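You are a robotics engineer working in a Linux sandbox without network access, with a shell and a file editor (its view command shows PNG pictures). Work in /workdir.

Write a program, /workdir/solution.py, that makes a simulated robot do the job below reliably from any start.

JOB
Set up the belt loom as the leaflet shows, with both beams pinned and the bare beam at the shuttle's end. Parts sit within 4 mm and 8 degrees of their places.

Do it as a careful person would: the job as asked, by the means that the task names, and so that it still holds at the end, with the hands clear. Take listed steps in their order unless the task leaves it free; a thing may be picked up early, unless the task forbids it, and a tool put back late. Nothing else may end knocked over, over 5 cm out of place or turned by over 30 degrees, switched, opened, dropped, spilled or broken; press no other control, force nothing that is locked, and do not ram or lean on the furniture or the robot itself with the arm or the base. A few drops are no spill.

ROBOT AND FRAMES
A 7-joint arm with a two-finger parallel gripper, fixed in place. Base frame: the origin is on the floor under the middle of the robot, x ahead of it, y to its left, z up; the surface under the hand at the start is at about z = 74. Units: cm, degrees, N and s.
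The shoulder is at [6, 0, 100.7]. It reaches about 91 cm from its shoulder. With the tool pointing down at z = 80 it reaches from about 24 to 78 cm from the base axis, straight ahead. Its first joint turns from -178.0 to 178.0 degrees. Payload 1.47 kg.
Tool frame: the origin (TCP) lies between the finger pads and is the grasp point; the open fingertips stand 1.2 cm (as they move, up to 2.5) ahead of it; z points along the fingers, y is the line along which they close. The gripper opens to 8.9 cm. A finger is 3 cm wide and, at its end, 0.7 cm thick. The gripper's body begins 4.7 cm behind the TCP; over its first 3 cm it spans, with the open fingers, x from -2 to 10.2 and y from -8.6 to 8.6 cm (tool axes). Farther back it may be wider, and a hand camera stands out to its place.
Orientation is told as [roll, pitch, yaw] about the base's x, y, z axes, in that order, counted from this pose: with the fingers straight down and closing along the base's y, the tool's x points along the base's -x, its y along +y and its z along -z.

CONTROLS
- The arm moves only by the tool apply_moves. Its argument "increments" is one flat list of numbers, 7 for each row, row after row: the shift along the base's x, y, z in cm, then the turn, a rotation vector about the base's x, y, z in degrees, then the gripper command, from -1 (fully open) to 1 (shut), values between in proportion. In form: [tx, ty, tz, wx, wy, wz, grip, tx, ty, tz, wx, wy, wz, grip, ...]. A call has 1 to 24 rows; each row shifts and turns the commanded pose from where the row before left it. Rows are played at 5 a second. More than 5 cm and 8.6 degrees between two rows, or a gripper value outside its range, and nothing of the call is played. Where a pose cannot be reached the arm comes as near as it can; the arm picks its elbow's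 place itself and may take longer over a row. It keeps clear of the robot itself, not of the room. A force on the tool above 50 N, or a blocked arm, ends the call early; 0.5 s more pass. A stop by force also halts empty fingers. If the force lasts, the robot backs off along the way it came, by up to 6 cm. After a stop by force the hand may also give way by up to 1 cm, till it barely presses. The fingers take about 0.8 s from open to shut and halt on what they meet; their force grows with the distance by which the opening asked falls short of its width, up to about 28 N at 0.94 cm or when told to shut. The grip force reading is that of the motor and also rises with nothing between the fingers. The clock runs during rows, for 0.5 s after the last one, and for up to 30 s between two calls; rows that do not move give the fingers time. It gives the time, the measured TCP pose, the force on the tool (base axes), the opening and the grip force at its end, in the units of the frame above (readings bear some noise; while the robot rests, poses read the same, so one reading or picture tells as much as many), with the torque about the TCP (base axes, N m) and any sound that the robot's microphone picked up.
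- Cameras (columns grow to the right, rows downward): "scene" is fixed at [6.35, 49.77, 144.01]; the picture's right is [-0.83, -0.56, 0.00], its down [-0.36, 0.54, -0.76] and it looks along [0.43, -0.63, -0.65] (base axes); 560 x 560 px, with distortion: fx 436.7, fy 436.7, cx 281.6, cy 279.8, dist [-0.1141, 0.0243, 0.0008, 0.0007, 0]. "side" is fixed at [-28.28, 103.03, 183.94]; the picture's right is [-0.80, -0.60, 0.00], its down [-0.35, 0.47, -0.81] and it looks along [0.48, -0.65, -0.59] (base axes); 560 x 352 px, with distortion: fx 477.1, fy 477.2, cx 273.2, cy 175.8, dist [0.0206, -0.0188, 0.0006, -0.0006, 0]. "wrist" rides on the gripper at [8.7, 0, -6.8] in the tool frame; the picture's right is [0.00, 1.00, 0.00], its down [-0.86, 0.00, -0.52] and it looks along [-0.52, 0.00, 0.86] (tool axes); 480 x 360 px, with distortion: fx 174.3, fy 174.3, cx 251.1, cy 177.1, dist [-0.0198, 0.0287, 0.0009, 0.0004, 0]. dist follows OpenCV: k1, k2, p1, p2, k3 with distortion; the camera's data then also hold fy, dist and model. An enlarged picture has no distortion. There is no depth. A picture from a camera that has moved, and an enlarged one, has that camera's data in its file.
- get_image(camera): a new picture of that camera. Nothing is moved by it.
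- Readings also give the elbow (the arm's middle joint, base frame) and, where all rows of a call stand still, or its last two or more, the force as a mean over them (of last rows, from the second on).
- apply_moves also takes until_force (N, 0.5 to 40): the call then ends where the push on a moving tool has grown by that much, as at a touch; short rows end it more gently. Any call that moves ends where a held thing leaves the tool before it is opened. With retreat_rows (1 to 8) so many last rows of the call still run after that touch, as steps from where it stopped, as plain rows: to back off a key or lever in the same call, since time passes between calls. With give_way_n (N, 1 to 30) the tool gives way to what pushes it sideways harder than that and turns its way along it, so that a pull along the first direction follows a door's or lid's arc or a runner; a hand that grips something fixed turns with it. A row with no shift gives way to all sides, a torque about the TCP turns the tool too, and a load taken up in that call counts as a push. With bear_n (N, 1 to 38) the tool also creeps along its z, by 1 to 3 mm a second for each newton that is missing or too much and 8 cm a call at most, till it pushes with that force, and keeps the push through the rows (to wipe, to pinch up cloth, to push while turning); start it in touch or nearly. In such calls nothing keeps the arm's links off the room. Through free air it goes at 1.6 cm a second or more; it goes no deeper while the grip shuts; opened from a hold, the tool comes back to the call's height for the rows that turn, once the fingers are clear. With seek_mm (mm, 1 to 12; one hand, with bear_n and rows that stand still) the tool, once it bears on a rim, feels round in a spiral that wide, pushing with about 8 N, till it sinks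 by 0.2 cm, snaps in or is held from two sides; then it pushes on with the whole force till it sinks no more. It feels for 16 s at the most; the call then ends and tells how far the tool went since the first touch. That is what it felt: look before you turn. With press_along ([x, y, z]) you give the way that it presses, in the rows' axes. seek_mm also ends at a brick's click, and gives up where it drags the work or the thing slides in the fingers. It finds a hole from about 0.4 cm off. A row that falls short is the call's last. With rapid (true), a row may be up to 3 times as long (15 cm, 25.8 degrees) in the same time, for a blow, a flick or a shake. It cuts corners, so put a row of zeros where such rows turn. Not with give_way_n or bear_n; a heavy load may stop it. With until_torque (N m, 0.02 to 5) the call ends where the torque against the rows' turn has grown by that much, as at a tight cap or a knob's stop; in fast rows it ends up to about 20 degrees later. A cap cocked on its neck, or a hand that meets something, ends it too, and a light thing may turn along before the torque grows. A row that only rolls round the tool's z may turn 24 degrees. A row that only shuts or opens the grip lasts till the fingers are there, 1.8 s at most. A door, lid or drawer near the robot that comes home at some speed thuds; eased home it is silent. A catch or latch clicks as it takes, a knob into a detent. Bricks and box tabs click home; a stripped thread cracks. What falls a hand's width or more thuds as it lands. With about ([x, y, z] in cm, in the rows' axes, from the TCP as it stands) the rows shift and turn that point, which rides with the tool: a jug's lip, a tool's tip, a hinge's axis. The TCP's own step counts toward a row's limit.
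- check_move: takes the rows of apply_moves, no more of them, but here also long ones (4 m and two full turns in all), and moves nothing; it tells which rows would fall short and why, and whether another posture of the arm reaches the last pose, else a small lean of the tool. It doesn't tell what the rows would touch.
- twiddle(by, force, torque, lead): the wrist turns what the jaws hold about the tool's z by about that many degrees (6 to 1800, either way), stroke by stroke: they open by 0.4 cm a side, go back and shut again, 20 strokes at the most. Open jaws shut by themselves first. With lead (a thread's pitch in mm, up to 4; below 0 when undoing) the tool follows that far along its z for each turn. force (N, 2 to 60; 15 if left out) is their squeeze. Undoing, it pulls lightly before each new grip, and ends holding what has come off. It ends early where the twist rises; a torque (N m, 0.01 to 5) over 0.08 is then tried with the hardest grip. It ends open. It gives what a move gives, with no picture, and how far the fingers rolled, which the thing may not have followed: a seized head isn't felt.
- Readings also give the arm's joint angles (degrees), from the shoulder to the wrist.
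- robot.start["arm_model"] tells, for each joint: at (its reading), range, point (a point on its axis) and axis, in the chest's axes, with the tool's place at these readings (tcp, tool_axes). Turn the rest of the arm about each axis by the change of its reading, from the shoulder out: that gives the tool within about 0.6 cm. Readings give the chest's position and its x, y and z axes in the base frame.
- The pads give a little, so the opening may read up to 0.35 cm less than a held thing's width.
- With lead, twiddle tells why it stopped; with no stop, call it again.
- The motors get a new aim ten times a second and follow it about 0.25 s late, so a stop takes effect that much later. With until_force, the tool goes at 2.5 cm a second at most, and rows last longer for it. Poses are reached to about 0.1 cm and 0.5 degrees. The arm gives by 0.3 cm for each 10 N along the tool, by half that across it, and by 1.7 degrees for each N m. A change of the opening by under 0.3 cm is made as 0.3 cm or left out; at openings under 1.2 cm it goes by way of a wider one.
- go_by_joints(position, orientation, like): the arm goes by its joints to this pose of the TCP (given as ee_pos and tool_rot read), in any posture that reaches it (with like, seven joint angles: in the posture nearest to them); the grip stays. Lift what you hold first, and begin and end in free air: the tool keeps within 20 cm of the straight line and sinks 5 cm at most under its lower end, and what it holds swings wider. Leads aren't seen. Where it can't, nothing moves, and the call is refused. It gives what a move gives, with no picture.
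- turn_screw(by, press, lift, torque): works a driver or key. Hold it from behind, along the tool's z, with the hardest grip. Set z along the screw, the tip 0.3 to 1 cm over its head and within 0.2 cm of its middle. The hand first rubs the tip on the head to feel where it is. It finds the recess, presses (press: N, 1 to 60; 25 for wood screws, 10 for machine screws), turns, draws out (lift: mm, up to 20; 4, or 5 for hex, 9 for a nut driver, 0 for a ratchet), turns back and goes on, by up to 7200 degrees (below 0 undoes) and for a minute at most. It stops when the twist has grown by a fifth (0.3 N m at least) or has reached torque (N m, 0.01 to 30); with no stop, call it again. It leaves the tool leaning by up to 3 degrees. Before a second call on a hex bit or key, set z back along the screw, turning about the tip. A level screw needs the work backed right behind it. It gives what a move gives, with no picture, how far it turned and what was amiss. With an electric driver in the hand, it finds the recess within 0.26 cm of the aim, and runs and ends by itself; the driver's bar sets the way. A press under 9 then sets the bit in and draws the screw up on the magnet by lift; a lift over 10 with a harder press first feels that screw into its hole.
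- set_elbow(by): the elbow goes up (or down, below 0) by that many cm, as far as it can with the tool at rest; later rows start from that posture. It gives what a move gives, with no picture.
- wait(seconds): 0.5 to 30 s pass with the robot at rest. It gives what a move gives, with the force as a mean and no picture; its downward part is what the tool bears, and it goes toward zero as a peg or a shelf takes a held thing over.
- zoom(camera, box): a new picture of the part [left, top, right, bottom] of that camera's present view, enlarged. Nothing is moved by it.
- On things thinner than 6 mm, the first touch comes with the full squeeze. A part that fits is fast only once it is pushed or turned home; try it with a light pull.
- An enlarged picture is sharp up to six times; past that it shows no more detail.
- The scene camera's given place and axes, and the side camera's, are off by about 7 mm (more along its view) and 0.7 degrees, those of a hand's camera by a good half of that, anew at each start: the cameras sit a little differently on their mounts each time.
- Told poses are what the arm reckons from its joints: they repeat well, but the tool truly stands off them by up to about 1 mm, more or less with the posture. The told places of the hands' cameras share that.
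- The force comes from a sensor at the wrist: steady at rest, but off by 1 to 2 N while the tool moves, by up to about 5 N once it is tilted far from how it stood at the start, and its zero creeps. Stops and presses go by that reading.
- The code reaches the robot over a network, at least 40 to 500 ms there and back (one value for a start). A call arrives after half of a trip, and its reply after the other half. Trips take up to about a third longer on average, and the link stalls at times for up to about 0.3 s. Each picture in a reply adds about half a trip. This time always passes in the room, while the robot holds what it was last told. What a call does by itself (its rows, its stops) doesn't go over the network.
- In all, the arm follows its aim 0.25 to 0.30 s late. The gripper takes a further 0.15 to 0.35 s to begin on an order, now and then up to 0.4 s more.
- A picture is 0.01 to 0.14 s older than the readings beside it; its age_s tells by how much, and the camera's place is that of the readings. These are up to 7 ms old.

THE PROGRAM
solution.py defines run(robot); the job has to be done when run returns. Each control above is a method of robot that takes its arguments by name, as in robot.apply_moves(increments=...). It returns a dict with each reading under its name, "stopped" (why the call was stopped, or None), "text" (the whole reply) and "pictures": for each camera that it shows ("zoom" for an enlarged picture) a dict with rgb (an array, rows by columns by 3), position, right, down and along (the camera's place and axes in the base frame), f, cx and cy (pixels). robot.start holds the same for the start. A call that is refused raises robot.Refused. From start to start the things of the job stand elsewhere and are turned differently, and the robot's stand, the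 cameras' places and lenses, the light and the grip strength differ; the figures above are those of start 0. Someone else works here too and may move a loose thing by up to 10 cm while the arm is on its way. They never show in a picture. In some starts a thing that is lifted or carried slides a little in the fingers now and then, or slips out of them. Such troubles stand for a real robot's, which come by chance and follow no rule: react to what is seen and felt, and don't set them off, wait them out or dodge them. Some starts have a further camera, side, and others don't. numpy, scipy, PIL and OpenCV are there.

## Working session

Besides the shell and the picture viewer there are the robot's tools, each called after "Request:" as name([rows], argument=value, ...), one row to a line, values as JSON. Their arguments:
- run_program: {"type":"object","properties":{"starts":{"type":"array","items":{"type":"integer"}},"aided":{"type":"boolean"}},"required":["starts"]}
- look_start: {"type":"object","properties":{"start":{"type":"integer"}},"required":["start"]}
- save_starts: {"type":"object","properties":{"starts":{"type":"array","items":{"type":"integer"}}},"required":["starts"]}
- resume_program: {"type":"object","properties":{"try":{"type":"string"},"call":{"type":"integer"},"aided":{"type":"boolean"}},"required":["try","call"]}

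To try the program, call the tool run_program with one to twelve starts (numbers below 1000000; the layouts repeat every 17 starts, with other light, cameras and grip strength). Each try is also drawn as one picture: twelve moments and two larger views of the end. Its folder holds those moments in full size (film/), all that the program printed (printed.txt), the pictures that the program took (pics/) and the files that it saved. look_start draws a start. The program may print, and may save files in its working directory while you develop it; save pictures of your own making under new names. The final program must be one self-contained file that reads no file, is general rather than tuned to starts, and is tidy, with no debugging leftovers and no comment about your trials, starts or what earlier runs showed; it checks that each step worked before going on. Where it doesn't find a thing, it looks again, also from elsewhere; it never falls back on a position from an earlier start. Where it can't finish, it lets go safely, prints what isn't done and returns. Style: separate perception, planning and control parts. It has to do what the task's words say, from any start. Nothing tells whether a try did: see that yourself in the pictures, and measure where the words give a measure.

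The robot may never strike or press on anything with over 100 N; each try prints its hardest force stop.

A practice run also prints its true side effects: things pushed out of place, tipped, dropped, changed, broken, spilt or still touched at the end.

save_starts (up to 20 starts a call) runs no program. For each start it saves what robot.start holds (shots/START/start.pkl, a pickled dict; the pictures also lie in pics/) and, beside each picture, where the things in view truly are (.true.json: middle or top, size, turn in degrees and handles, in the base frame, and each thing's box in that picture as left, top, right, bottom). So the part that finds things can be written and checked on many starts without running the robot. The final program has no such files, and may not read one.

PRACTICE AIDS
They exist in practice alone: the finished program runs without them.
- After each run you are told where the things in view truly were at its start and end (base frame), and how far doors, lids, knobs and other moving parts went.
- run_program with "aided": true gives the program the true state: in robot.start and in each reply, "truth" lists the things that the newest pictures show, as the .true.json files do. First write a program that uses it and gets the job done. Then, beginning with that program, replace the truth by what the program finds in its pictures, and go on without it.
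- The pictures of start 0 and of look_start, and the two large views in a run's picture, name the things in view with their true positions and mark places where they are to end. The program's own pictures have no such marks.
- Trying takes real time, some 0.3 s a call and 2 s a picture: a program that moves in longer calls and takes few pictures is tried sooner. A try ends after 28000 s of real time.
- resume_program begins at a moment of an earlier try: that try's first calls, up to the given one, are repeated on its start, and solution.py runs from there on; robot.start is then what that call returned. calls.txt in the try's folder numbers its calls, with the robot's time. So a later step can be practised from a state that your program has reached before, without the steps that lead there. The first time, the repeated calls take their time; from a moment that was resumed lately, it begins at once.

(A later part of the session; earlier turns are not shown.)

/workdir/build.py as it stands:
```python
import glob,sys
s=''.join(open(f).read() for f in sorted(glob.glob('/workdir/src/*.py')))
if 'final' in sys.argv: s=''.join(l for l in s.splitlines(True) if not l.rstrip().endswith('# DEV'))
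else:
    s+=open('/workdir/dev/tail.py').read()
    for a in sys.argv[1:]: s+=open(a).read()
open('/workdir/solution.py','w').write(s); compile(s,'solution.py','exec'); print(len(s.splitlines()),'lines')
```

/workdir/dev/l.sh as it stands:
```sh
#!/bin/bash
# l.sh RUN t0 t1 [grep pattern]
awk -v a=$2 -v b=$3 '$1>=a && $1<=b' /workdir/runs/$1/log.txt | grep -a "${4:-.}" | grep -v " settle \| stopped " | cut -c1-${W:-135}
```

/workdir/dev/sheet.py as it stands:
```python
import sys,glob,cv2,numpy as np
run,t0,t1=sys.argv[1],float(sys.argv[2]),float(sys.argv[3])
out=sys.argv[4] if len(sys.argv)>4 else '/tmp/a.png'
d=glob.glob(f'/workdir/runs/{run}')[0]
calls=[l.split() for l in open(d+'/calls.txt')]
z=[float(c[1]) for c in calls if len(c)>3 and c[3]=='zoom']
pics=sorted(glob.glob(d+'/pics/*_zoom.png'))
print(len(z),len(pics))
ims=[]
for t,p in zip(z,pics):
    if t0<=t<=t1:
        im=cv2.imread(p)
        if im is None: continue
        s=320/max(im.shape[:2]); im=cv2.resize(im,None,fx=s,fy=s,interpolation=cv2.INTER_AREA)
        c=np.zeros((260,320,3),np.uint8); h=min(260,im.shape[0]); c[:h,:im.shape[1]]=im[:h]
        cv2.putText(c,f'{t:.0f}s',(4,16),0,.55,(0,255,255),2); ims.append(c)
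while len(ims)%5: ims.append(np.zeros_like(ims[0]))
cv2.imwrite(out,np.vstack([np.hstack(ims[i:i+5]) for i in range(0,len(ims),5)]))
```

```bash
cd /workdir && python3 dev/sheet.py 039_start105 522 536 /tmp/a1.png; python3 dev/sheet.py 039_start109 385 399 /tmp/a2.png; python3 dev/sheet.py 039_start109 560 572 /tmp/a3.png;  python3 dev/sheet.py 039_start107 140 150 /tmp/a4.png; python3 dev/sheet.py 039_start108 464 474 /tmp/a5.png; python3 -c "
import cv2,numpy as np
cv2.imwrite('/tmp/a.png',np.vstack([cv2.imread(f'/tmp/a{i}.png')[:260] for i in range(1,6)]))"
```

```text
147 147
166 166
166 166
142 142
145 145
```

View /tmp/a.png

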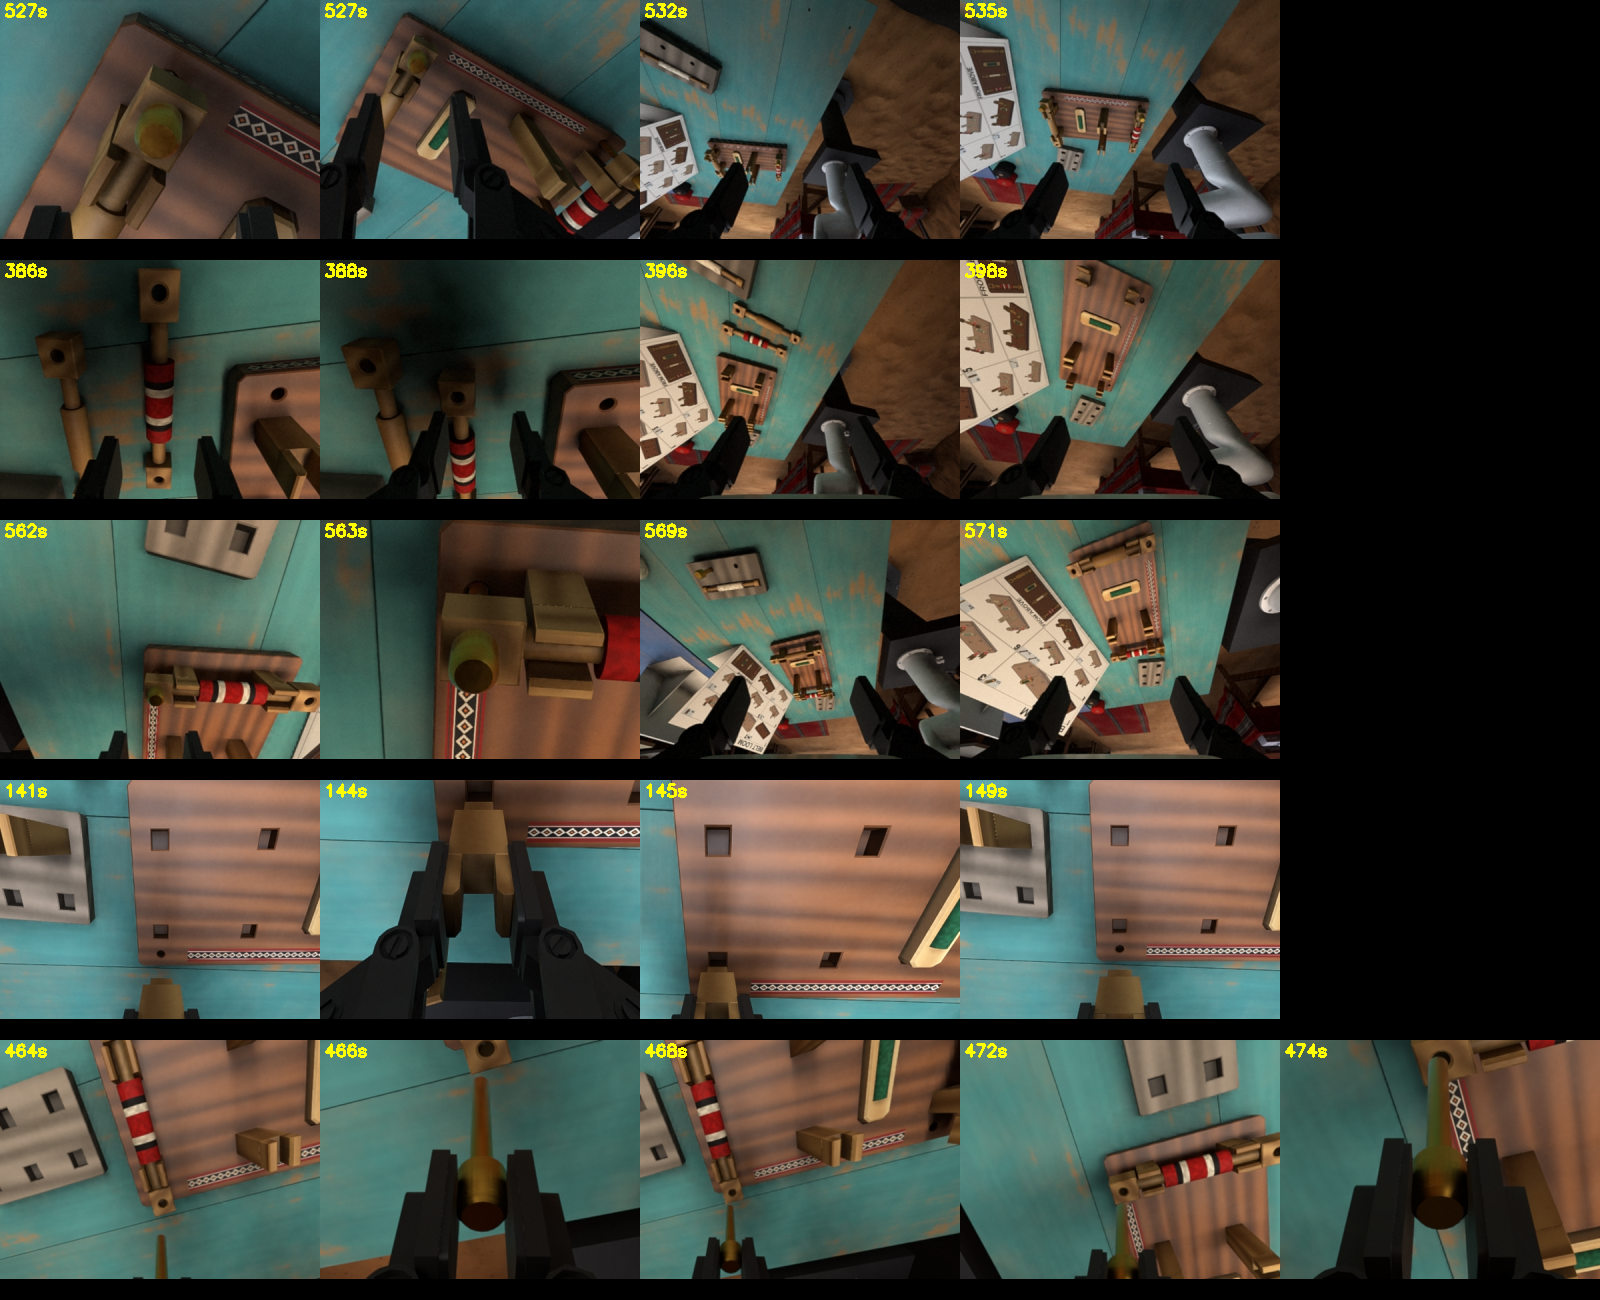

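```bash
cd /workdir && cp solution.py keep/solution_039.py && python3 build.py
```

```text
2237 lines
```

Request:
run_program(starts=[106,109,105,108], aided=true)

```text
start 106: the program ran to its end; ended at 614 s after 444 calls; force stops 0; side effects: none; picture: runs/040_start106/film.png
truly, at the start (base frame, cm): loom base middle [48.4, 5.2, 75.3], turned -5.0 degrees; short post middle [61.1, 47.6, 77.8], turned -160.0 degrees; short post middle [42.2, 39.5, 77.8], turned 6.0 degrees; short post middle [46.8, 44.6, 77.8], turned 84.0 degrees; short post middle [63.4, 43.2, 77.8], turned -178.0 degrees; tall post middle [56.6, 29.8, 80.8], turned -99.0 degrees; tall post middle [55.7, 23.8, 80.8], turned -99.0 degrees; red warp beam middle [60.0, -8.8, 75.2], turned -89.0 degrees; bare beam middle [51.3, -14.1, 75.2], turned -90.0 degrees; heddle rod middle [63.0, -29.5, 77.9], turned -96.0 degrees; brass pin middle [59.6, -33.1, 78.9], turned -96.0 degrees; brass pin middle [65.5, -33.8, 78.9], turned -96.0 degrees; weaving shuttle middle [39.4, 27.7, 75.2], turned 150.0 degrees; post rack middle [53.6, 30.2, 75.3], turned -99.0 degrees
truly, at the end (base frame, cm): loom base middle [48.1, 5.1, 75.3], turned -5.0 degrees; short post middle [62.0, 8.9, 78.8], turned -5.0 degrees; short post middle [34.3, 1.4, 78.8], turned -4.0 degrees; short post middle [35.0, 11.0, 78.8], turned -5.0 degrees; short post middle [61.2, -0.8, 78.8], turned 175.0 degrees; tall post middle [46.0, 10.2, 80.8], turned 175.0 degrees; tall post middle [45.2, 0.5, 80.8], turned 175.0 degrees; red warp beam middle [34.7, 6.2, 81.0], turned -4.0 degrees; bare beam middle [61.5, 3.9, 81.0], turned 175.0 degrees; heddle rod middle [45.6, 5.3, 84.8], turned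 -5.0 degrees; brass pin middle [34.1, -1.5, 79.7], turned 153.0 degrees; brass pin middle [60.9, -3.8, 79.7], turned 174.0 degrees; weaving shuttle middle [53.6, 4.6, 77.2], turned -5.0 degrees; pin rack middle [62.8, -31.0, 75.8], turned -96.0 degrees; post rack middle [53.6, 30.2, 75.3], turned -99.0 degrees; leaflet middle [89.4, 1.6, 87.3], turned -90.0 degrees

start 109: the program ran to its end; ended at 655 s after 472 calls; force stops 0; side effects: none; picture: runs/040_start109/film.png
truly, at the start (base frame, cm): loom base middle [50.3, -9.5, 75.3], turned -91.0 degrees; short post middle [60.1, 13.9, 77.8], turned -123.0 degrees; short post middle [25.1, -1.6, 77.8], turned -161.0 degrees; short post middle [30.9, -0.6, 77.8], turned 23.0 degrees; short post middle [61.5, 24.0, 77.8], turned -54.0 degrees; tall post middle [51.2, 22.9, 80.8], turned -100.0 degrees; tall post middle [50.1, 17.0, 80.8], turned -100.0 degrees; red warp beam middle [42.6, -31.6, 75.2], turned -97.0 degrees; bare beam middle [45.5, -39.2, 75.2], turned -99.0 degrees; heddle rod middle [58.8, -47.7, 77.9], turned -101.0 degrees; brass pin middle [55.1, -51.0, 78.9], turned -101.0 degrees; brass pin middle [61.0, -52.2, 78.9], turned -101.0 degrees; weaving shuttle middle [33.6, 22.0, 75.2], turned -123.0 degrees
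truly, at the end (base frame, cm): loom base middle [50.4, -9.6, 75.3], turned -91.0 degrees; short post middle [55.0, -23.1, 78.8], turned -91.0 degrees; short post middle [45.4, -23.0, 78.8], turned -91.0 degrees; short post middle [55.4, 3.9, 78.8], turned 89.0 degrees; short post middle [45.8, 4.0, 78.8], turned -91.0 degrees; tall post middle [55.2, -7.1, 80.8], turned -91.0 degrees; tall post middle [45.6, -7.0, 80.8], turned -91.0 degrees; red warp beam middle [50.6, 3.9, 81.0], turned 89.0 degrees; bare beam middle [50.2, -23.0, 81.0], turned 89.0 degrees; heddle rod middle [50.5, -7.1, 84.8], turned 89.0 degrees; brass pin middle [42.8, 4.0, 79.7], turned -87.0 degrees; brass pin middle [42.3, -22.9, 79.7], turned 163.0 degrees; weaving shuttle middle [50.3, -15.1, 77.2], turned -91.0 degrees; leaflet middle [76.6, -6.8, 87.3], turned -83.0 degrees; pin rack middle [58.5, -49.2, 75.8], turned -101.0 degrees; post rack middle [48.2, 23.5, 75.3], turned -100.0 degrees

start 105: the program ran to its end; ended at 584 s after 423 calls; force stops 0; side effects: none; picture: runs/040_start105/film.png
truly, at the start (base frame, cm): loom base middle [48.5, 3.0, 75.3], turned 11.0 degrees; short post middle [66.8, 26.1, 77.8], turned -36.0 degrees; short post middle [43.4, 19.1, 77.8], turned 66.0 degrees; short post middle [65.2, 18.8, 77.8], turned 15.0 degrees; short post middle [68.3, 43.3, 77.8], turned 37.0 degrees; tall post middle [59.1, 31.1, 80.8], turned -93.0 degrees; tall post middle [58.8, 25.1, 80.8], turned -93.0 degrees; red warp beam middle [55.5, -12.8, 75.2], turned -90.0 degrees; bare beam middle [60.4, -17.6, 75.2], turned -90.0 degrees; heddle rod middle [67.7, -32.0, 77.9], turned -107.0 degrees; brass pin middle [63.6, -34.9,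 78.9], turned -107.0 degrees; brass pin middle [69.4, -36.7, 78.9], turned -107.0 degrees; weaving shuttle middle [40.0, 41.1, 75.2], turned 116.0 degrees; post rack middle [56.1, 31.2, 75.3], turned -93.0 degrees
truly, at the end (base frame, cm): loom base middle [47.5, 2.9, 75.3], turned 12.0 degrees; short post middle [61.8, 1.1, 78.8], turned -167.0 degrees; short post middle [33.4, 4.7, 78.8], turned -168.0 degrees; short post middle [35.4, -4.6, 78.8], turned 12.0 degrees; short post middle [59.7, 10.5, 78.8], turned 11.0 degrees; tall post middle [46.1, -2.4, 80.8], turned -168.0 degrees; tall post middle [44.1, 7.1, 80.8], turned -168.0 degrees; red warp beam middle [34.4, 0.0, 81.0], turned 12.0 degrees; bare beam middle [60.7, 5.9, 81.0], turned 12.0 degrees; heddle rod middle [45.1, 2.5, 84.8], turned -168.0 degrees; brass pin middle [36.1, -7.6, 79.7], turned 42.0 degrees; brass pin middle [62.4, -1.8, 79.7], turned -119.0 degrees; weaving shuttle middle [53.0, 4.0, 77.2], turned -167.0 degrees; leaflet middle [83.8, 7.0, 87.3], turned -93.0 degrees; pin rack middle [67.2, -33.4, 75.8], turned -107.0 degrees; post rack middle [56.1, 31.2, 75.3], turned -93.0 degrees

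start 108: the program ran to its end; ended at 581 s after 492 calls; force stops 0; side effects: none; picture: runs/040_start108/film.png
truly, at the start (base frame, cm): loom base middle [50.6, 6.7, 75.3], turned -91.0 degrees; short post middle [69.4, 35.9, 77.8], turned -82.0 degrees; short post middle [63.9, 13.2, 77.8], turned 150.0 degrees; short post middle [41.3, 33.3, 77.8], turned 51.0 degrees; short post middle [34.5, 15.1, 77.8], turned 139.0 degrees; tall post middle [55.0, 34.0, 80.8], turned -90.0 degrees; tall post middle [55.0, 28.0, 80.8], turned -90.0 degrees; red warp beam middle [53.1, -14.3, 75.2], turned -83.0 degrees; bare beam middle [48.0, -20.9, 75.2], turned -88.0 degrees; heddle rod middle [44.7, -29.1, 77.9], turned -83.0 degrees; brass pin middle [42.2, -33.4, 78.9], turned -83.0 degrees; brass pin middle [48.1, -32.7, 78.9], turned -83.0 degrees; weaving shuttle middle [29.0, 28.1, 75.2], turned -124.0 degrees; post rack middle [52.0, 34.0, 75.3], turned -90.0 degrees; leaflet middle [77.1, 9.4, 87.3], turned -89.0 degrees
truly, at the end (base frame, cm): loom base middle [50.6, 6.7, 75.3], turned -91.0 degrees; short post middle [55.6, 20.1, 78.8], turned 89.0 degrees; short post middle [46.1, 20.3, 78.8], turned -91.0 degrees; short post middle [45.5, -6.7, 78.8], turned 89.0 degrees; short post middle [55.1, -6.9, 78.8], turned 89.0 degrees; tall post middle [45.9, 9.3, 80.8], turned -91.0 degrees; tall post middle [55.5, 9.1, 80.8], turned 89.0 degrees; red warp beam middle [50.9, 20.2, 81.0], turned 89.0 degrees; bare beam middle [50.4, -6.8, 81.0], turned -92.0 degrees; heddle rod middle [50.6, 9.2, 84.8], turned -91.0 degrees; brass pin middle [43.1, 20.4, 79.7], turned -47.0 degrees; brass pin middle [42.6, -6.7, 79.7],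 turned 28.0 degrees; weaving shuttle middle [50.5, 1.2, 77.2], turned -91.0 degrees; leaflet middle [77.1, 9.4, 87.3], turned -89.0 degrees; pin rack middle [44.9, -30.6, 75.8], turned -83.0 degrees; post rack middle [52.0, 34.0, 75.3], turned -90.0 degrees
```

```bash
cd /workdir && for s in 106 109 105 108; do echo "== $s"; grep -a "SETB\| short \(.*|\|(\)\|END" runs/040_start$s/log.txt | grep -v "post" | cut -c1-150; grep -a "inspect \(brass \)\?pin\|inspect pin" runs/040_start$s/log.txt | cut -c1-150;  done
```

```text
== 106
613 END real 621 cpu 65
487 inspect pin [59.58 -33.18 78.88|0.2 0.0 169.8] (-0.04 -0.01 0.00 0.12 -0.01 -9.05) 0.68 0.77
489 inspect pin [59.62 -33.16 78.87|0.2 0.0 166.9] (0.05 0.03 -0.01 -0.02 -0.03 -11.87) 0.66 0.78
524 inspect pin [34.14 -1.53 79.72|0.9 -0.0 73.4] (-0.05 -0.03 -0.27 0.38 0.87 2.70) 0.70 0.76
531 inspect pin [65.58 -33.83 78.88|0.2 0.0 -164.6] (0.01 -0.03 0.00 0.16 0.05 -5.96) 0.65 0.74
533 inspect pin [65.59 -33.82 78.87|0.2 0.0 -164.7] (0.01 0.01 -0.00 0.06 -0.00 -6.08) 0.73 0.82
571 inspect pin [60.90 -3.81 79.70|0.7 -0.0 -73.6] (-0.12 -0.02 -0.67 -1.12 0.19 170.82) 0.79 0.79
613 inspect pin [34.15 -1.55 79.66|1.1 -0.0 70.5] (-0.01 -0.02 0.01 0.14 0.28 -3.00) 0.68 0.74
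613 inspect pin [61.01 -3.76 79.68|0.7 0.0 -55.6] (0.06 0.00 0.03 -0.01 0.15 18.02) 0.61 0.69
== 109
518 SETBACK the pin is not where it was seen
654 END real 662 cpu 72
478 inspect pin [55.05 -51.09 78.91|0.1 0.0 152.3] (-0.02 -0.02 -0.00 0.05 -0.01 -44.96) 0.63 0.80
480 inspect pin [55.08 -51.11 78.90|0.1 0.0 125.3] (0.03 -0.02 -0.01 -0.06 -0.04 -72.05) 0.62 0.75
512 inspect pin [42.86 3.84 80.25|1.6 -0.0 74.2] (0.05 -0.09 -0.04 -1.36 1.06 -134.95) 0.59 0.63
518 inspect pin [42.57 3.69 80.24|1.5 -0.0 71.0] (-0.29 -0.15 -0.02 -0.02 -0.10 -3.17) 0.33 0.43
564 inspect pin [60.96 -52.23 78.89|0.2 -0.0 -168.9] (0.00 -0.03 -0.00 0.03 -0.10 -36.00) 0.61 0.74
566 inspect pin [60.93 -52.26 78.88|0.1 0.0 -162.9] (-0.02 -0.03 -0.01 0.08 -0.09 -30.04) 0.59 0.73
605 inspect pin [42.29 -22.89 79.73|0.7 -0.0 179.0] (-0.05 0.13 -0.80 -0.56 0.19 45.45) 0.71 0.74
654 inspect pin [42.80 3.93 79.64|1.3 -0.0 -39.9] (0.05 0.11 -0.06 0.91 -0.52 -19.59) 0.67 0.72
654 inspect pin [42.31 -22.95 79.66|1.1 -0.0 -165.9] (0.02 -0.04 -0.03 -0.24 0.02 15.04) 0.64 0.69
== 105
584 END real 594 cpu 57
462 inspect pin [63.67 -34.96 78.92|0.6 -0.0 -143.2] (0.02 -0.04 -0.00 0.07 0.07 -6.23) 0.64 0.73
463 inspect pin [63.65 -34.94 78.91|0.6 -0.0 -145.9] (-0.02 0.02 -0.00 0.09 -0.02 -8.70) 0.71 0.78
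497 inspect pin [36.18 -7.56 79.76|0.2 0.0 36.2] (0.09 -0.01 -0.32 0.06 0.12 23.99) 0.75 0.77
504 inspect pin [69.39 -36.67 78.96|0.4 -0.0 -157.0] (0.04 0.04 -0.01 0.17 0.06 8.82) 0.58 0.76
505 inspect pin [69.40 -36.69 78.95|0.3 0.0 -145.2] (0.02 -0.02 -0.01 0.08 0.10 20.82) 0.65 0.77
538 inspect pin [62.35 -1.75 79.69|0.8 -0.0 -104.9] (0.01 0.14 -0.60 -0.16 -0.73 47.90) 0.71 0.72
584 inspect pin [36.08 -7.52 79.64|0.9 0.0 87.1] (-0.04 -0.03 -0.03 0.37 0.72 51.01) 0.67 0.73
584 inspect pin [62.40 -1.72 79.69|1.0 -0.0 -72.0] (0.02 0.05 0.02 0.01 -0.18 32.94) 0.74 0.81
== 108
340 SETBACK the red warp beam is not where it was seen
580 END real 583 cpu 74
463 inspect pin [42.15 -33.42 78.90|0.5 -0.0 162.4] (-0.07 0.05 0.00 0.14 -0.13 -2.92) 0.59 0.70
465 inspect pin [42.17 -33.40 78.89|0.3 -0.0 165.3] (0.01 0.02 -0.00 0.13 -0.07 -0.13) 0.64 0.77
496 inspect pin [43.10 20.34 79.62|0.2 -0.0 19.9] (0.04 -0.07 -0.26 -0.25 -0.47 170.92) 0.57 0.60
500 inspect pin [48.12 -32.71 78.93|0.8 0.0 170.4] (-0.05 0.09 -0.00 0.04 -0.02 -0.12) 0.59 0.71
502 inspect pin [48.13 -32.70 78.92|0.7 -0.0 170.3] (0.02 0.01 -0.01 0.11 -0.01 -0.09) 0.63 0.78
536 inspect pin [42.63 -6.70 79.64|0.7 -0.0 109.8] (0.01 -0.04 -0.26 -0.69 -0.20 -173.87) 0.64 0.65
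580 inspect pin [43.09 20.37 79.67|1.2 -0.0 85.9] (-0.05 -0.00 0.01 0.55 0.87 66.01) 0.69 0.73
580 inspect pin [42.60 -6.67 79.68|0.9 -0.0 94.9] (-0.06 0.01 0.03 -0.05 0.29 -15.03) 0.68 0.73
```

```bash
cd /workdir && W=170 dev/l.sh 040_start109 485 520 | grep -v guess; W=170 dev/l.sh 040_start109 511 513 guess; W=170 dev/l.sh 040_start108 330 345 | grep -v guess; cat dev/v.py | head -40; grep -n "PLAY\b" -A12 src/10_kit.py | head -60; grep -n "def releasing" -A14 src/30_planning.py; grep -n "HANDLING" -B3 -A22 src/30_planning.py | sed -n 1,70p
```

```text
486 shut 1.61 (-0.10 -0.20 -0.30)
493 truth-held (-0.05 -0.02 0.05) 0
493 stranger 0.00
494 truth-held (-0.10 -0.02 -0.04) 0
494 held (-0.06 -0.01 -0.03 0.01 -0.15 0.00) 0.67 (-0.08 -0.01 -0.10) 0.68
494 truth-held (-0.04 -0.01 -0.00) 0
494 base (-0.04 0.02 0.03 -0.06 -0.03 0.05) 0.77
494 inspect red warp beam [50.59 3.93 80.98|0.3 0.9 89.3] (0.01 -0.00 -0.07 0.49 1.13 179.84) 0.70 0.75
494 show 50 inspect
494 show 51 sight
494 sight (-0.04 -0.03 10.28 0.06 0.13 -0.15) (0.02 0.03 2.50)
497 truth-held (0.05 -0.03 0.07) 0
497 held (0.05 0.01 0.05 -0.03 0.15 -0.00) 0.69 (0.03 0.07 0.24) 0.69
497 truth-held (0.01 -0.04 -0.07) 0
497 base (-0.00 -0.02 -0.01 -0.03 0.02 0.01) 0.74
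497 inspect red warp beam [50.58 3.91 80.99|0.4 1.1 89.3] (-0.00 0.00 0.02 -0.18 0.07 -0.01) 0.80 0.82
497 show 52 inspect
497 show 53 sight
497 sight (0.02 0.06 7.52 0.05 0.06 -0.16) (0.01 0.04 2.53)
502 entered True (0.01 0.01 6.38) (-0.30 -0.30 -0.70)
502 truth-held (-0.01 -0.05 -0.01) 0
502 inspect red warp beam [50.62 3.92 81.01|0.1 1.1 89.3] (0.03 0.00 0.02 0.05 -0.28 0.01) 0.77 0.79
502 show 54 inspect
509 lowered (0.02 -0.05 0.58) (-0.30 0.20 -0.90)
512 truth brass pin (42.80 4.00 79.70) -87.00 2
512 base (0.01 -0.03 -0.02 0.01 -0.01 0.02) 0.72
512 inspect pin [42.86 3.84 80.25|1.6 -0.0 74.2] (0.05 -0.09 -0.04 -1.36 1.06 -134.95) 0.59 0.63
512 show 55 inspect
512 check [-13.37 -7.72 4.96|1.6 -0.1 165.1]
512 ==== plan pin 0.01 [43.01 3.80 85.75|178.5 -0.4 -120.8] [42.79 3.98 85.19|179.9 -0.0 -60.9] 2.00 2.00 True
517 stranger 0.00
518 inspect pin [42.57 3.69 80.24|1.5 -0.0 71.0] (-0.29 -0.15 -0.02 -0.02 -0.10 -3.17) 0.33 0.43
518 show 56 inspect
518 SETBACK the pin is not where it was seen
512 guess pin [42.76 3.85 79.68|0.7 -0.0 47.1] 0.53
512 guess pin [42.86 3.84 80.25|1.6 -0.0 74.2] 0.59
331 truth tall post (55.50 9.10 80.80) 89.00 0
331 base (-0.02 -0.02 0.01 -0.05 -0.03 -0.00) 0.67
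331 inspect tall post [55.49 9.11 80.87|0.3 0.1 89.0] (0.02 -0.01 0.11 -0.35 2.94 0.10) 0.70 0.70
331 show 37 inspect
331 check [-2.49 4.86 5.54|0.3 -0.0 180.0]
331 ==== plan red warp beam 3.06 [52.95 -14.34 76.82|-179.9 7.7 -173.1] [50.59 20.21 82.65|-179.9 8.0 179.0] 2.00 2.00 True
338 truth cream yarn cake (81.00 -45.00 77.00) -90.00 0
338 stranger 0.00
339 inspect red warp beam [53.12 -14.29 75.22|0.0 -0.0 96.9] (-0.04 0.03 0.04 0.17 -0.29 -0.01) 0.75 0.82
339 show 38 inspect
340 truth red warp beam (47.10 -12.90 75.20) -84.00 0
340 inspect red warp beam [53.05 -14.49 75.21|0.1 0.0 95.0] (-0.07 -0.20 -0.01 -0.04 0.05 -1.86) 0.02 0.08
340 show 39 inspect
340 SETBACK the red warp beam is not where it was seen
# python3 dev/v.py RUN n[:view] ... -> /tmp/a.png  (RAW=1 no overlay)
exec(open('/workdir/dev/dbg.py').read())
ims=[]
for a in sys.argv[2:]:
    n,_,k=a.partition(':'); vs,bs,sc,tool=rd(sys.argv[1],int(n))
    for v in ([vs[int(k)]] if k else vs):
        if os.environ.get('RAW'): ims.append(overlay(v,[]))
        if os.environ.get('RAW')!='1': ims.append(overlay(v,bs,bs+sc))
c=int(os.environ.get('C',2)); w=1500//c
mont(ims,'/tmp/a.png',c,w)
146:PLAY = {SHUTTLE: (0.25, 0.25, 0.22, 2.5, 5, 3),
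147-        **dict.fromkeys(POSTS, (0.3, 0.3, 0.35, 4, 4, 6)),
148-        **dict.fromkeys(BEAMS, (0.3, 0.5, 0.25, 2.5, 24, 2)),
149-        PIN: (0.45, 0.45, 0.3, 5, 5, 5),
150-        ROD: (0.3, 0.5, 0.25, 3, 5, 3)}
151-
152-# A width of a part that the fingers can span, with the best choices first.
153-#   places: where the pads may meet it (y and z in its own frame).
154-#   turns: the turns of the hand that span it (about z, then about y).
155-#   depths: how far the fingertips may reach past that place.
156-#   nips: further depths, each with how far off the pads' middle that place then lies.
157-Hold = namedtuple('Hold', 'width cost places turns depths nips', defaults=[()])
158-# How a part is held and put in.
163:def releasing(tool, berth):
164-    """Where the tool lets go, given where it would seat the part.
165-
166-    A pin slides the last bit by itself, so that the fingers stay off the beam.
167-    """
168-    pose = tool.copy()
169-    if berth and berth.kind is PIN:
170-        pose[..., 2, 3] += 0.3 + lean(tool) / 40
171-    return pose
172-
173-
174-class Planner:
175-    """Chooses grips, places to set things down, and routes."""
176-
177-    SLACKS = {2.0: 0.0, 1.3: 0.5, 0.8: 1.5, 3.6: 1.0}
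131-
132-@lru_cache(maxsize=None)
133-def grips(kind):
134:    handling, found = HANDLING[kind], []
135-    tilts = np.union1d(handling.tilts, np.negative(handling.tilts))
136-    for hold in handling.holds:
137-        bites = [*((depth, 0) for depth in hold.depths), *hold.nips]
138-        for place, (depth, side), (spin, roll), tilt in itertools.product(hold.places, bites, hold.turns, tilts):
139-            cost = hold.cost + hold.places.index(place) + 1.5 * bites.index((depth, side)) + 2 * bool(roll)
140-            pose = frame((0, *place)) @ pointing(spin, tilt, roll) @ frame((side, 0, depth - FINGERTIP))
141-            found.append(Grip(cost, (kind, hold.width, place, depth), pose, hold.width))
142-    return found
143-
144-
145-def alike(kind, pose):
146-    return pose @ kind.twins[::5 if kind in (PIN, ROD) else 1]
147-
148-
149-def nearby(parts, places):
150-    """Those of the parts that are within a hand's width of the places, nearest first."""
151-    gaps = {part: part.gap(places).min() for part in parts}
152-    return sorted((part for part in gaps if gaps[part] < 8), key=gaps.get)
153-
154-
155-def lean(tool):
156-    return np.degrees(np.arccos(np.clip(-tool[..., 2, 2], -1, 1)))
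```

```bash
cd /workdir && sed -n 118,131p src/30_planning.py; sed -n 156,454p src/30_planning.py; sed -n 158,200p src/10_kit.py
```

```text
    solids = fingers(opening).shape.solids
    return np.vstack([PALM, *(solid.skin(0.35 if solid.centre[2] > -1 else 0.8) for solid in solids)])


# A way to hold a part: the tool's pose in the part's frame, and the width between the pads.
# Grips of one style differ only in how the hand is turned.
Grip = namedtuple('Grip', 'cost style pose width')
# One pick and place; slack is how much wider than the part the fingers open at either end.
Plan = namedtuple('Plan', 'cost part grip goal berth pick_slack place_slack')
NO_PLAN = Plan(np.inf, *[None] * 6)
# A way to draw a part into the open: the pose in which the shut fingertips press on it, and their shift.
Drag = namedtuple('Drag', 'cost part tool shift')


    return np.degrees(np.arccos(np.clip(-tool[..., 2, 2], -1, 1)))


def lean_cost(tool):
    return np.where(lean(tool) < 62, (lean(tool) / 18) ** 2, np.inf)


def releasing(tool, berth):
    """Where the tool lets go, given where it would seat the part.

    A pin slides the last bit by itself, so that the fingers stay off the beam.
    """
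    pose = tool.copy()
    if berth and berth.kind is PIN:
        pose[..., 2, 3] += 0.3 + lean(tool) / 40
    return pose


class Planner:
    """Chooses grips, places to set things down, and routes."""

    SLACKS = {2.0: 0.0, 1.3: 0.5, 0.8: 1.5, 3.6: 1.0}
    REGRIP = 16
    # How the fingertips may press on a part: a cost, their tilt, and how far off their middle they touch.
    PRESSES = [(cost, way * tilt, way * side) for way in (-1, 1)
               for cost, tilt, side in ((0, 0, 0.3), (1.5, 0, 1.2), (6, 20, -1.5), (9, 40, -1.5))]

    def __init__(self, linkage, bench):
        self.linkage, self.bench = linkage, bench
        self.failed_styles, self.missed_poses = Counter(), []

    def terrain(self, without=None):
        return Terrain(self.bench.besides(without))

    def strain(self, tool, terrain):
        """The cost of working at a pose, for the arm."""
        if length((carry(tool, PALM) - self.linkage.shoulder)[:, :2]).min() < 10:
            return np.inf
        low = self.linkage.posture(tool)
        high = None if low is None else self.linkage.posture(raised(tool, HOVER + 2))
        if high is None:
            return np.inf
        points = self.linkage.forward(low)[1]
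        if terrain.headroom(np.linspace(points[3], points[5], 8), Terrain.WIDE) < 7:
            return np.inf
        spare = self.linkage.span - length(self.linkage.forward(high)[1][5] - self.linkage.shoulder)
        misses = sum(max(0, 5 - apart(raised(pose, tool[2, 3] - pose[2, 3]), tool)) for pose in self.missed_poses)
        return max(0, 3 - spare) + max(0, abs(low[6]) - 150) / 20 + max(0, 28 - low[5]) / 8 + 2 * misses

    def approach(self, tool, width, part, terrain):
        """The cost of opening or shutting the hand round a part, and the slack to open it by.

        The open hand comes and goes vertically, so none of it may lie under the part.
        """
        def hand(opening):
            return carry(tool, hand_points(round(opening, 1)))

        shut = terrain.crowding(hand(width))
        choices = [(cost + max(shut, terrain.crowding(hand(width + slack))), slack)
                   for slack, cost in self.SLACKS.items() if shut < np.inf]
        for cost, slack in sorted(choices):
            if cost < np.inf and not part.hides(hand(width + slack - 0.5), part.centre + 1000 * UP).any():
                return cost + self.strain(tool, terrain), slack
        return np.inf, None

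    def transfer(self, part, start, goal, berth, terrain, limit):
        """The cheapest way to take a part from one pose to another, if it is under the limit."""
        ends, choices = alike(part.kind, goal), [grip for grip in grips(part.kind) if grip.cost < limit]
        if not choices:
            return NO_PLAN
        costs = np.array([grip.cost + 0.8 * self.failed_styles[grip.style] ** 2 for grip in choices])
        picks = start @ np.array([grip.pose for grip in choices])
        places = releasing(ends @ np.array([[grip.pose] for grip in choices]), berth)
        bounds = (costs + lean_cost(picks))[:, None] + lean_cost(places)
        known = {}

        def approach(tool, width, pose):
            key = (width, *np.round(tool[:3], 2).ravel())
            if key not in known:
                known[key] = self.approach(tool, width, Body(part.kind, pose), terrain)
            return known[key]

        best = NO_PLAN
        for row, column in zip(*np.unravel_index(np.argsort(bounds, axis=None), bounds.shape)):
            grip, bound = choices[row], bounds[row, column]
            if bound >= limit:
                break
            picking, pick_slack = approach(picks[row], grip.width, start)
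            if bound + picking < limit:
                placing, place_slack = approach(places[row, column], grip.width, goal)
                if bound + picking + placing < limit:
                    limit = bound + picking + placing
                    best = Plan(limit, part, grip, ends[column], berth, pick_slack, place_slack)
        return best

    def inset(self, points):
        """How far each point is from the table's edge."""
        outline = cv2.convexHull(np.float32(self.bench.table[:, :2]))
        return np.array([cv2.pointPolygonTest(outline, point[:2], True) for point in points])

    def stretch(self, points):
        """How far each point is from where the arm works best."""
        return abs(length((points - self.linkage.shoulder)[:, :2]) - 46)

    def free_spots(self, terrain, count=2):
        """Bare places on the table that are handy for the arm."""
        spots = self.bench.table[::7]
        merit = np.minimum(np.minimum(terrain.room(spots), self.inset(spots)), 13) - 0.25 * self.stretch(spots)
        for _ in range(count):
            spot = spots[merit.argmax()]
            yield spot
            merit[length(spots - spot) < 15] = -np.inf

    def layovers(self, kind, rests, terrain):
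        """Poses in which a part can be set down on the bare table, each without a berth."""
        for spot, rest, yaw in itertools.product(self.free_spots(terrain), rests, range(0, 360, 45)):
            pose = frame((*spot[:2], kind.resting(rest)), (0, 0, yaw)) @ rest
            if terrain.crowding(carry(pose, kind.shape.skin[0])) == 0:
                yield pose, None

    def stopovers(self, berth, terrain):
        """Where a part can be gripped anew on its way to a berth; a beam also in its own slots."""
        yield from self.layovers(berth.kind, berth.kind.rests, terrain)
        for roll in (-30, 30, -45, 45, -60, 60, -90, 90) if berth.kind in BEAMS else ():
            rolled = berth._replace(pose=berth.pose @ frame(turn=(0, roll, 0)))
            yield self.bench.base.pose @ rolled.pose, rolled

    def fitting(self, parts, berths, limit):
        """The best move that brings one of the parts to one of the berths, or on its way there."""
        best = NO_PLAN
        tasks = [(part, self.bench.base.pose @ berth.pose, berth, terrain)
                 for part, terrain in zip(parts, map(self.terrain, parts)) for berth in berths]
        for part, seat, berth, terrain in tasks:
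            plan = self.transfer(part, part.pose, seat, berth, terrain, min(limit, best.cost))
            best = plan if plan.cost < best.cost else best
        limit = min(limit, best.cost - self.REGRIP)
        for part, seat, berth, terrain in tasks:
            for pose, stop in self.stopovers(berth, terrain) if limit > 0 else ():
                first = self.transfer(part, part.pose, pose, stop, terrain, limit)
                if first is not NO_PLAN:
                    second = self.transfer(part, pose, seat, berth, terrain, limit - first.cost)
                    if second is not NO_PLAN:
                        best, limit = first, first.cost + second.cost
        return best

    def clearing(self, parts, limit):
        """The best move that takes the first of the parts that can be got at to a bare place."""
        best = NO_PLAN
        for part in parts:
            terrain = self.terrain(part)
            for rest in part.kind.rests:
                for pose, _ in self.layovers(part.kind, [rest], self.terrain()):
                    plan = self.transfer(part, part.pose, pose, None, terrain, min(limit, best.cost))
                    best = plan if plan.cost < best.cost else best
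                if best is not NO_PLAN:
                    return best
        return best

    def ways_out(self, part, terrain):
        """The shifts by which a part can slide to where it has more room, each with its gain, best first."""
        skin = carry(part.pose, part.shape.skin[0])
        level = skin[:, 2].min() + 0.4
        flanks, others = skin[skin[:, 2] > level], self.bench.besides(part)
        shifts = np.pad(np.vstack([(0, 0), *(circle(way)[::2] for way in (1.5, 3, 5))]), ((0, 0), (0, 1)))
        places = (flanks + shifts[:, None]).reshape(-1, 3)
        room = np.minimum(np.minimum(terrain.room(places, level), self.inset(places)), 3)
        merit = (room - 0.05 * np.maximum(self.stretch(places), 20)).reshape(len(shifts), -1).mean(axis=1)

        def gap(shift):
            return min(other.gap(flanks + shift).min() for other in others)

        for index in np.argsort(-merit):
            shift, gain = shifts[index], merit[index] - merit[0]
            if gain > 0.15 and min(map(gap, np.linspace(shift / 6, shift, 6))) > min(gap(0), 0) - 0.1:
                yield shift, gain

    def presses(self, part, shift):
        """The poses in which the shut fingertips touch the top of a part, each with a cost."""
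        skin, relief = carry(part.pose, part.shape.skin[0]), Terrain([part])
        ridge = skin[relief.heights_over(skin, 0.5) > -0.4]
        heading = np.degrees(np.arctan2(shift[1], shift[0]))
        for spot, yaw, (cost, tilt, side) in itertools.product(ridge[::1 + len(ridge) // 30],
                                                               range(0, 360, 90), self.PRESSES):
            tool = frame(spot) @ pointing(heading + yaw, tilt) @ frame((side, 0, -FINGERTIP))
            if relief.headroom(carry(tool, hand_points(0)), 0) > -0.6:
                yield tool, cost + length(np.cross(spot - part.centre, unit(shift))) + 2 * bool(yaw % 180)

    def dragging(self, parts):
        """The best way to draw one of the parts away from what keeps the fingers off it."""
        best = NO_PLAN
        for part in itertools.filterfalse(self.bench.berthed, parts):
            terrain = self.terrain(part)
            for shift, gain in self.ways_out(part, terrain):
                for tool, cost in self.presses(part, shift) if -6 * gain < best.cost else ():
                    hand = carry(tool, hand_points(0))
                    cost += max(terrain.crowding(hand + share * shift) for share in (0, 0.3, 0.6, 1)) - 6 * gain
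                    if cost < best.cost and (cost := cost + self.strain(tool, terrain)) < best.cost:
                        best = Drag(cost, part, tool, shift)
        return best

    def due_berths(self):
        """The open berths of the leaflet's earliest step that is not done."""
        berths = self.bench.open_berths()
        return [berth for berth in berths if berth.kind is berths[0].kind]

    def uncovered(self, part):
        """Whether nothing is over the part, so that it can be lifted out."""
        points = carry(part.pose, part.shape.skin[0])
        return not any(other.hides(points, part.centre + 1000 * UP).any()
                       for other in self.bench.besides(part) if other.kind in (*BEAMS, PIN, ROD))

    def next_move(self, fumbles):
        """Fit a part that is due; but first take off what lies loose on the loom or is in the way.

        Where no easy grip does it, tight grips and drags take turns from one fumble to the next.
        In the end a fitted part that shuts a loose one in comes out again.
        """
        berths, loose = self.due_berths(), self.bench.loose()
        strays = [part for part in loose if self.bench.base.underlies(part.corners).any()]
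        due = [part for part in strays or loose if part.kind is berths[0].kind]
        if not due and not strays:
            return NO_PLAN
        places = np.array([part.centre for part in due + strays]
                          + [(self.bench.base.pose @ berth.pose)[:3, 3] for berth in berths])
        wanted = dict.fromkeys(strays + nearby([part for part in loose if part not in due], places) + due)

        def move(limit):
            plan = self.fitting(due, berths, limit)
            return self.clearing(wanted, limit) if plan is NO_PLAN else plan

        def undo():
            free = filter(self.uncovered, self.bench.fitted())
            return self.clearing(nearby(free, strays[0].corners), np.inf) if strays else NO_PLAN

        hard = [lambda: move(np.inf), lambda: self.dragging(wanted)]
        if fumbles and not fumbles % 2:
            hard.reverse()
        if fumbles > 1:
            hard.insert(0 if fumbles > 6 else 2, undo)
        plans = (tactic() for tactic in (lambda: move(LAST_RESORT), *hard))
        return next((plan for plan in plans if plan is not NO_PLAN), NO_PLAN)

    def onward(self, part, grip):
        """Where best to take a part that is already held: to a berth, else to a bare place."""
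        terrain = self.terrain()
        berths = [(self.bench.seat(berth, part.pose), berth) for berth in self.due_berths()
                  if berth.kind is part.kind]
        for goals in (berths, self.layovers(part.kind, part.kind.rests, terrain)):
            best = NO_PLAN
            for goal, berth in goals:
                for end in alike(part.kind, goal):
                    tool = releasing(end @ grip.pose, berth)
                    if lean_cost(tool) < best.cost:
                        cost, slack = self.approach(tool, grip.width, Body(part.kind, end), terrain)
                        if cost + lean_cost(tool) < best.cost:
                            best = Plan(cost + lean_cost(tool), part, grip, end, berth, None, slack)
            if best is not NO_PLAN:
                break
        return best

    def blind_goal(self):
        """A tool pose with the fingertips just over bare table, for a part that is held anyhow."""
        terrain = self.terrain()
        poses = [raised(frame(spot), FINGERTIP + 0.3) @ pointing(yaw)
                 for spot in self.free_spots(terrain) for yaw in range(0, 360, 90)]
        return min(poses, key=lambda pose: terrain.crowding(carry(pose, PALM)) + self.strain(pose, terrain))

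    def aloft(self, tool, load, height, inward):
        """The pose lifted until all of the load is above a height, and drawn in towards mid reach."""
        pose = raised(tool, max(0, height - carry(tool, load)[:, 2].min()))
        radial = (tool[:3, 3] - self.linkage.shoulder) * (1 - UP)
        pose[:3, 3] -= unit(radial) * np.clip(length(radial) - 42, -inward, inward)
        return pose

    def route(self, start, end, load):
        """Two poses above the start and the end, between which the arm can swing by its joints."""
        terrain = self.terrain()
        for extra, inward in ((0, 0), (0, 4), (0, 9), (6, 9), (6, 16), (14, 16), (14, 30)):
            poses = [self.aloft(tool, load, CRUISE + extra, inward) for tool in (start, end)]
            postures = [self.linkage.posture(pose) for pose in poses]
            if any(posture is None for posture in postures):
                continue
            path = (self.linkage.forward(joints)[0] for joints in np.linspace(*postures, 25))
            if all(terrain.headroom(carry(pose, load), Terrain.WIDE) > 2 for pose in path):
                return poses
        return poses

    def viewpoints(self, target, load):
        """Tool poses from which the hand camera sees a point closely from three sides."""
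        terrain = self.terrain()
        x, y, _ = target - self.linkage.shoulder
        azimuth = np.degrees(np.arctan2(y, x))
        for side, tilt in ((270, -15), (180, 15), (90, -15)):
            ideal = frame(target) @ pointing(azimuth + side, tilt) @ frame((2, 0, -19))
            for inward in range(0, 30, 4):
                pose = self.aloft(ideal, load, CRUISE, inward)
                if terrain.headroom(carry(pose, load), Terrain.WIDE) > 2 and self.strain(pose, terrain) < np.inf:
                    yield pose
                    break
# How a part is held and put in.
#   tilts: how the hand may lean about the closing line.
#   entry: how far above its seat it first meets the loom.
Handling = namedtuple('Handling', 'holds tilts entry')
LAST_RESORT = 40
SLIGHT_TILTS = (0, 8, 16, 24, 32, 45, 58)
ALL_TILTS = (0, 10, 20, 30, 45, 60, 75, 90, 105, 120, 135)


def along(*places, height=0):
    return [(y, height) for y in places]


def spanning(spins=(90, 270), rolls=(0,)):
    return list(itertools.product(spins, rolls))


def shuttle_handling():
    places, depths = (0, 1.5, -1.5, 3, -3), (0.45, 0.1, -0.3)
    diagonal = Hold(3.13, 8, along(*places, height=-0.26), spanning(rolls=(-153, 153)), (0.7, 0.4, 0.1))
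    return Handling([Hold(2.8, 0, along(*places), spanning(rolls=(0, 180)), depths),
                     Hold(2.3, 4, along(*places), spanning(rolls=(-90, 90)), depths), diagonal], ALL_TILTS, 0.6)


def post_handling(heights, span=None):
    places, depths = [(0, z) for z in heights], (1.3, 0.6, -0.2)
    holds = [Hold(2.48, 0, places, spanning(), depths), Hold(2.2, 4, places, spanning((0, 180)), depths)]
    if span:
        holds.append(Hold(span, LAST_RESORT, along(0), spanning(range(0, 360, 90), (-90, 90)), depths))
    return Handling(holds, ALL_TILTS, 1.5)


def beam_handling(width):
    depths = (0.85, 0.4, 0.15)
    return Handling([Hold(width, 0, along(0, 1.8, -1.8), spanning(rolls=range(-135, 136, 15)), depths),
                     Hold(2.4, LAST_RESORT, along(7.6, -7.6), spanning(rolls=(-90, 0, 90)), depths)],
                    SLIGHT_TILTS, 2.8)


def pin_handling():
    turns = spanning(range(0, 360, 15))
    return Handling([Hold(width, cost, places, turns, (0.2,), [(0.45, -1.05), (0.45, 1.05)])
                     for width, cost, places in ((1.6, 0, [(0, 3.2)]), (0.8, LAST_RESORT, [(0, 0), (0, -2.5)]))],
```

Request:
resume_program(try="039_start106", call=394, aided=true)

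```text
start 106: the program ran to its end; ended at 559 s after 0 calls; force stops 0; side effects: none; picture: runs/041_start106/film.png
truly, at the start (base frame, cm): loom base middle [48.4, 5.2, 75.3], turned -5.0 degrees; short post middle [61.1, 47.6, 77.8], turned -160.0 degrees; short post middle [42.2, 39.5, 77.8], turned 6.0 degrees; short post middle [46.8, 44.6, 77.8], turned 84.0 degrees; short post middle [63.4, 43.2, 77.8], turned -178.0 degrees; tall post middle [56.6, 29.8, 80.8], turned -99.0 degrees; tall post middle [55.7, 23.8, 80.8], turned -99.0 degrees; red warp beam middle [60.0, -8.8, 75.2], turned -89.0 degrees; bare beam middle [51.3, -14.1, 75.2], turned -90.0 degrees; heddle rod middle [63.0, -29.5, 77.9], turned -96.0 degrees; brass pin middle [59.6, -33.1, 78.9], turned -96.0 degrees; brass pin middle [65.5, -33.8, 78.9], turned -96.0 degrees; weaving shuttle middle [39.4, 27.7, 75.2], turned 150.0 degrees; post rack middle [53.6, 30.2, 75.3], turned -99.0 degrees
truly, at the end (base frame, cm): loom base middle [47.9, 4.9, 75.3], turned -5.0 degrees; short post middle [61.7, 8.5, 78.8], turned -6.0 degrees; short post middle [34.0, 1.3, 78.8], turned -5.0 degrees; short post middle [34.9, 10.8, 78.8], turned 175.0 degrees; short post middle [60.9, -1.1, 78.8], turned 174.0 degrees; tall post middle [45.8, 9.9, 80.8], turned 175.0 degrees; tall post middle [45.0, 0.4, 80.8], turned -5.0 degrees; red warp beam middle [34.5, 6.1, 81.0], turned -5.0 degrees; bare beam middle [61.3, 3.4, 81.0], turned -6.0 degrees; heddle rod middle [63.0, -29.5, 78.0], turned -96.0 degrees; brass pin middle [33.8, -1.6, 79.7], turned 137.0 degrees; brass pin middle [60.5, -4.3, 80.9], turned 153.0 degrees; weaving shuttle middle [53.4, 4.3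, 77.2], turned -5.0 degrees; leaflet middle [89.4, 1.6, 87.3], turned -90.0 degrees; pin rack middle [62.8, -31.0, 75.8], turned -96.0 degrees; post rack middle [53.6, 30.2, 75.3], turned -99.0 degrees
 line 1830, in __init__
    self.arm, self.bench = Arm(robot), Bench()
                           ~~~^^^^^^^
  File "solution.py", line 1747, in __init__
    self.camera = Camera(robot.start['pictures']['wrist'], self.tool)
                         ~~~~~~~~~~~~~~~~~~~~~~~^^^^^^^^^
KeyError: 'wrist'
```

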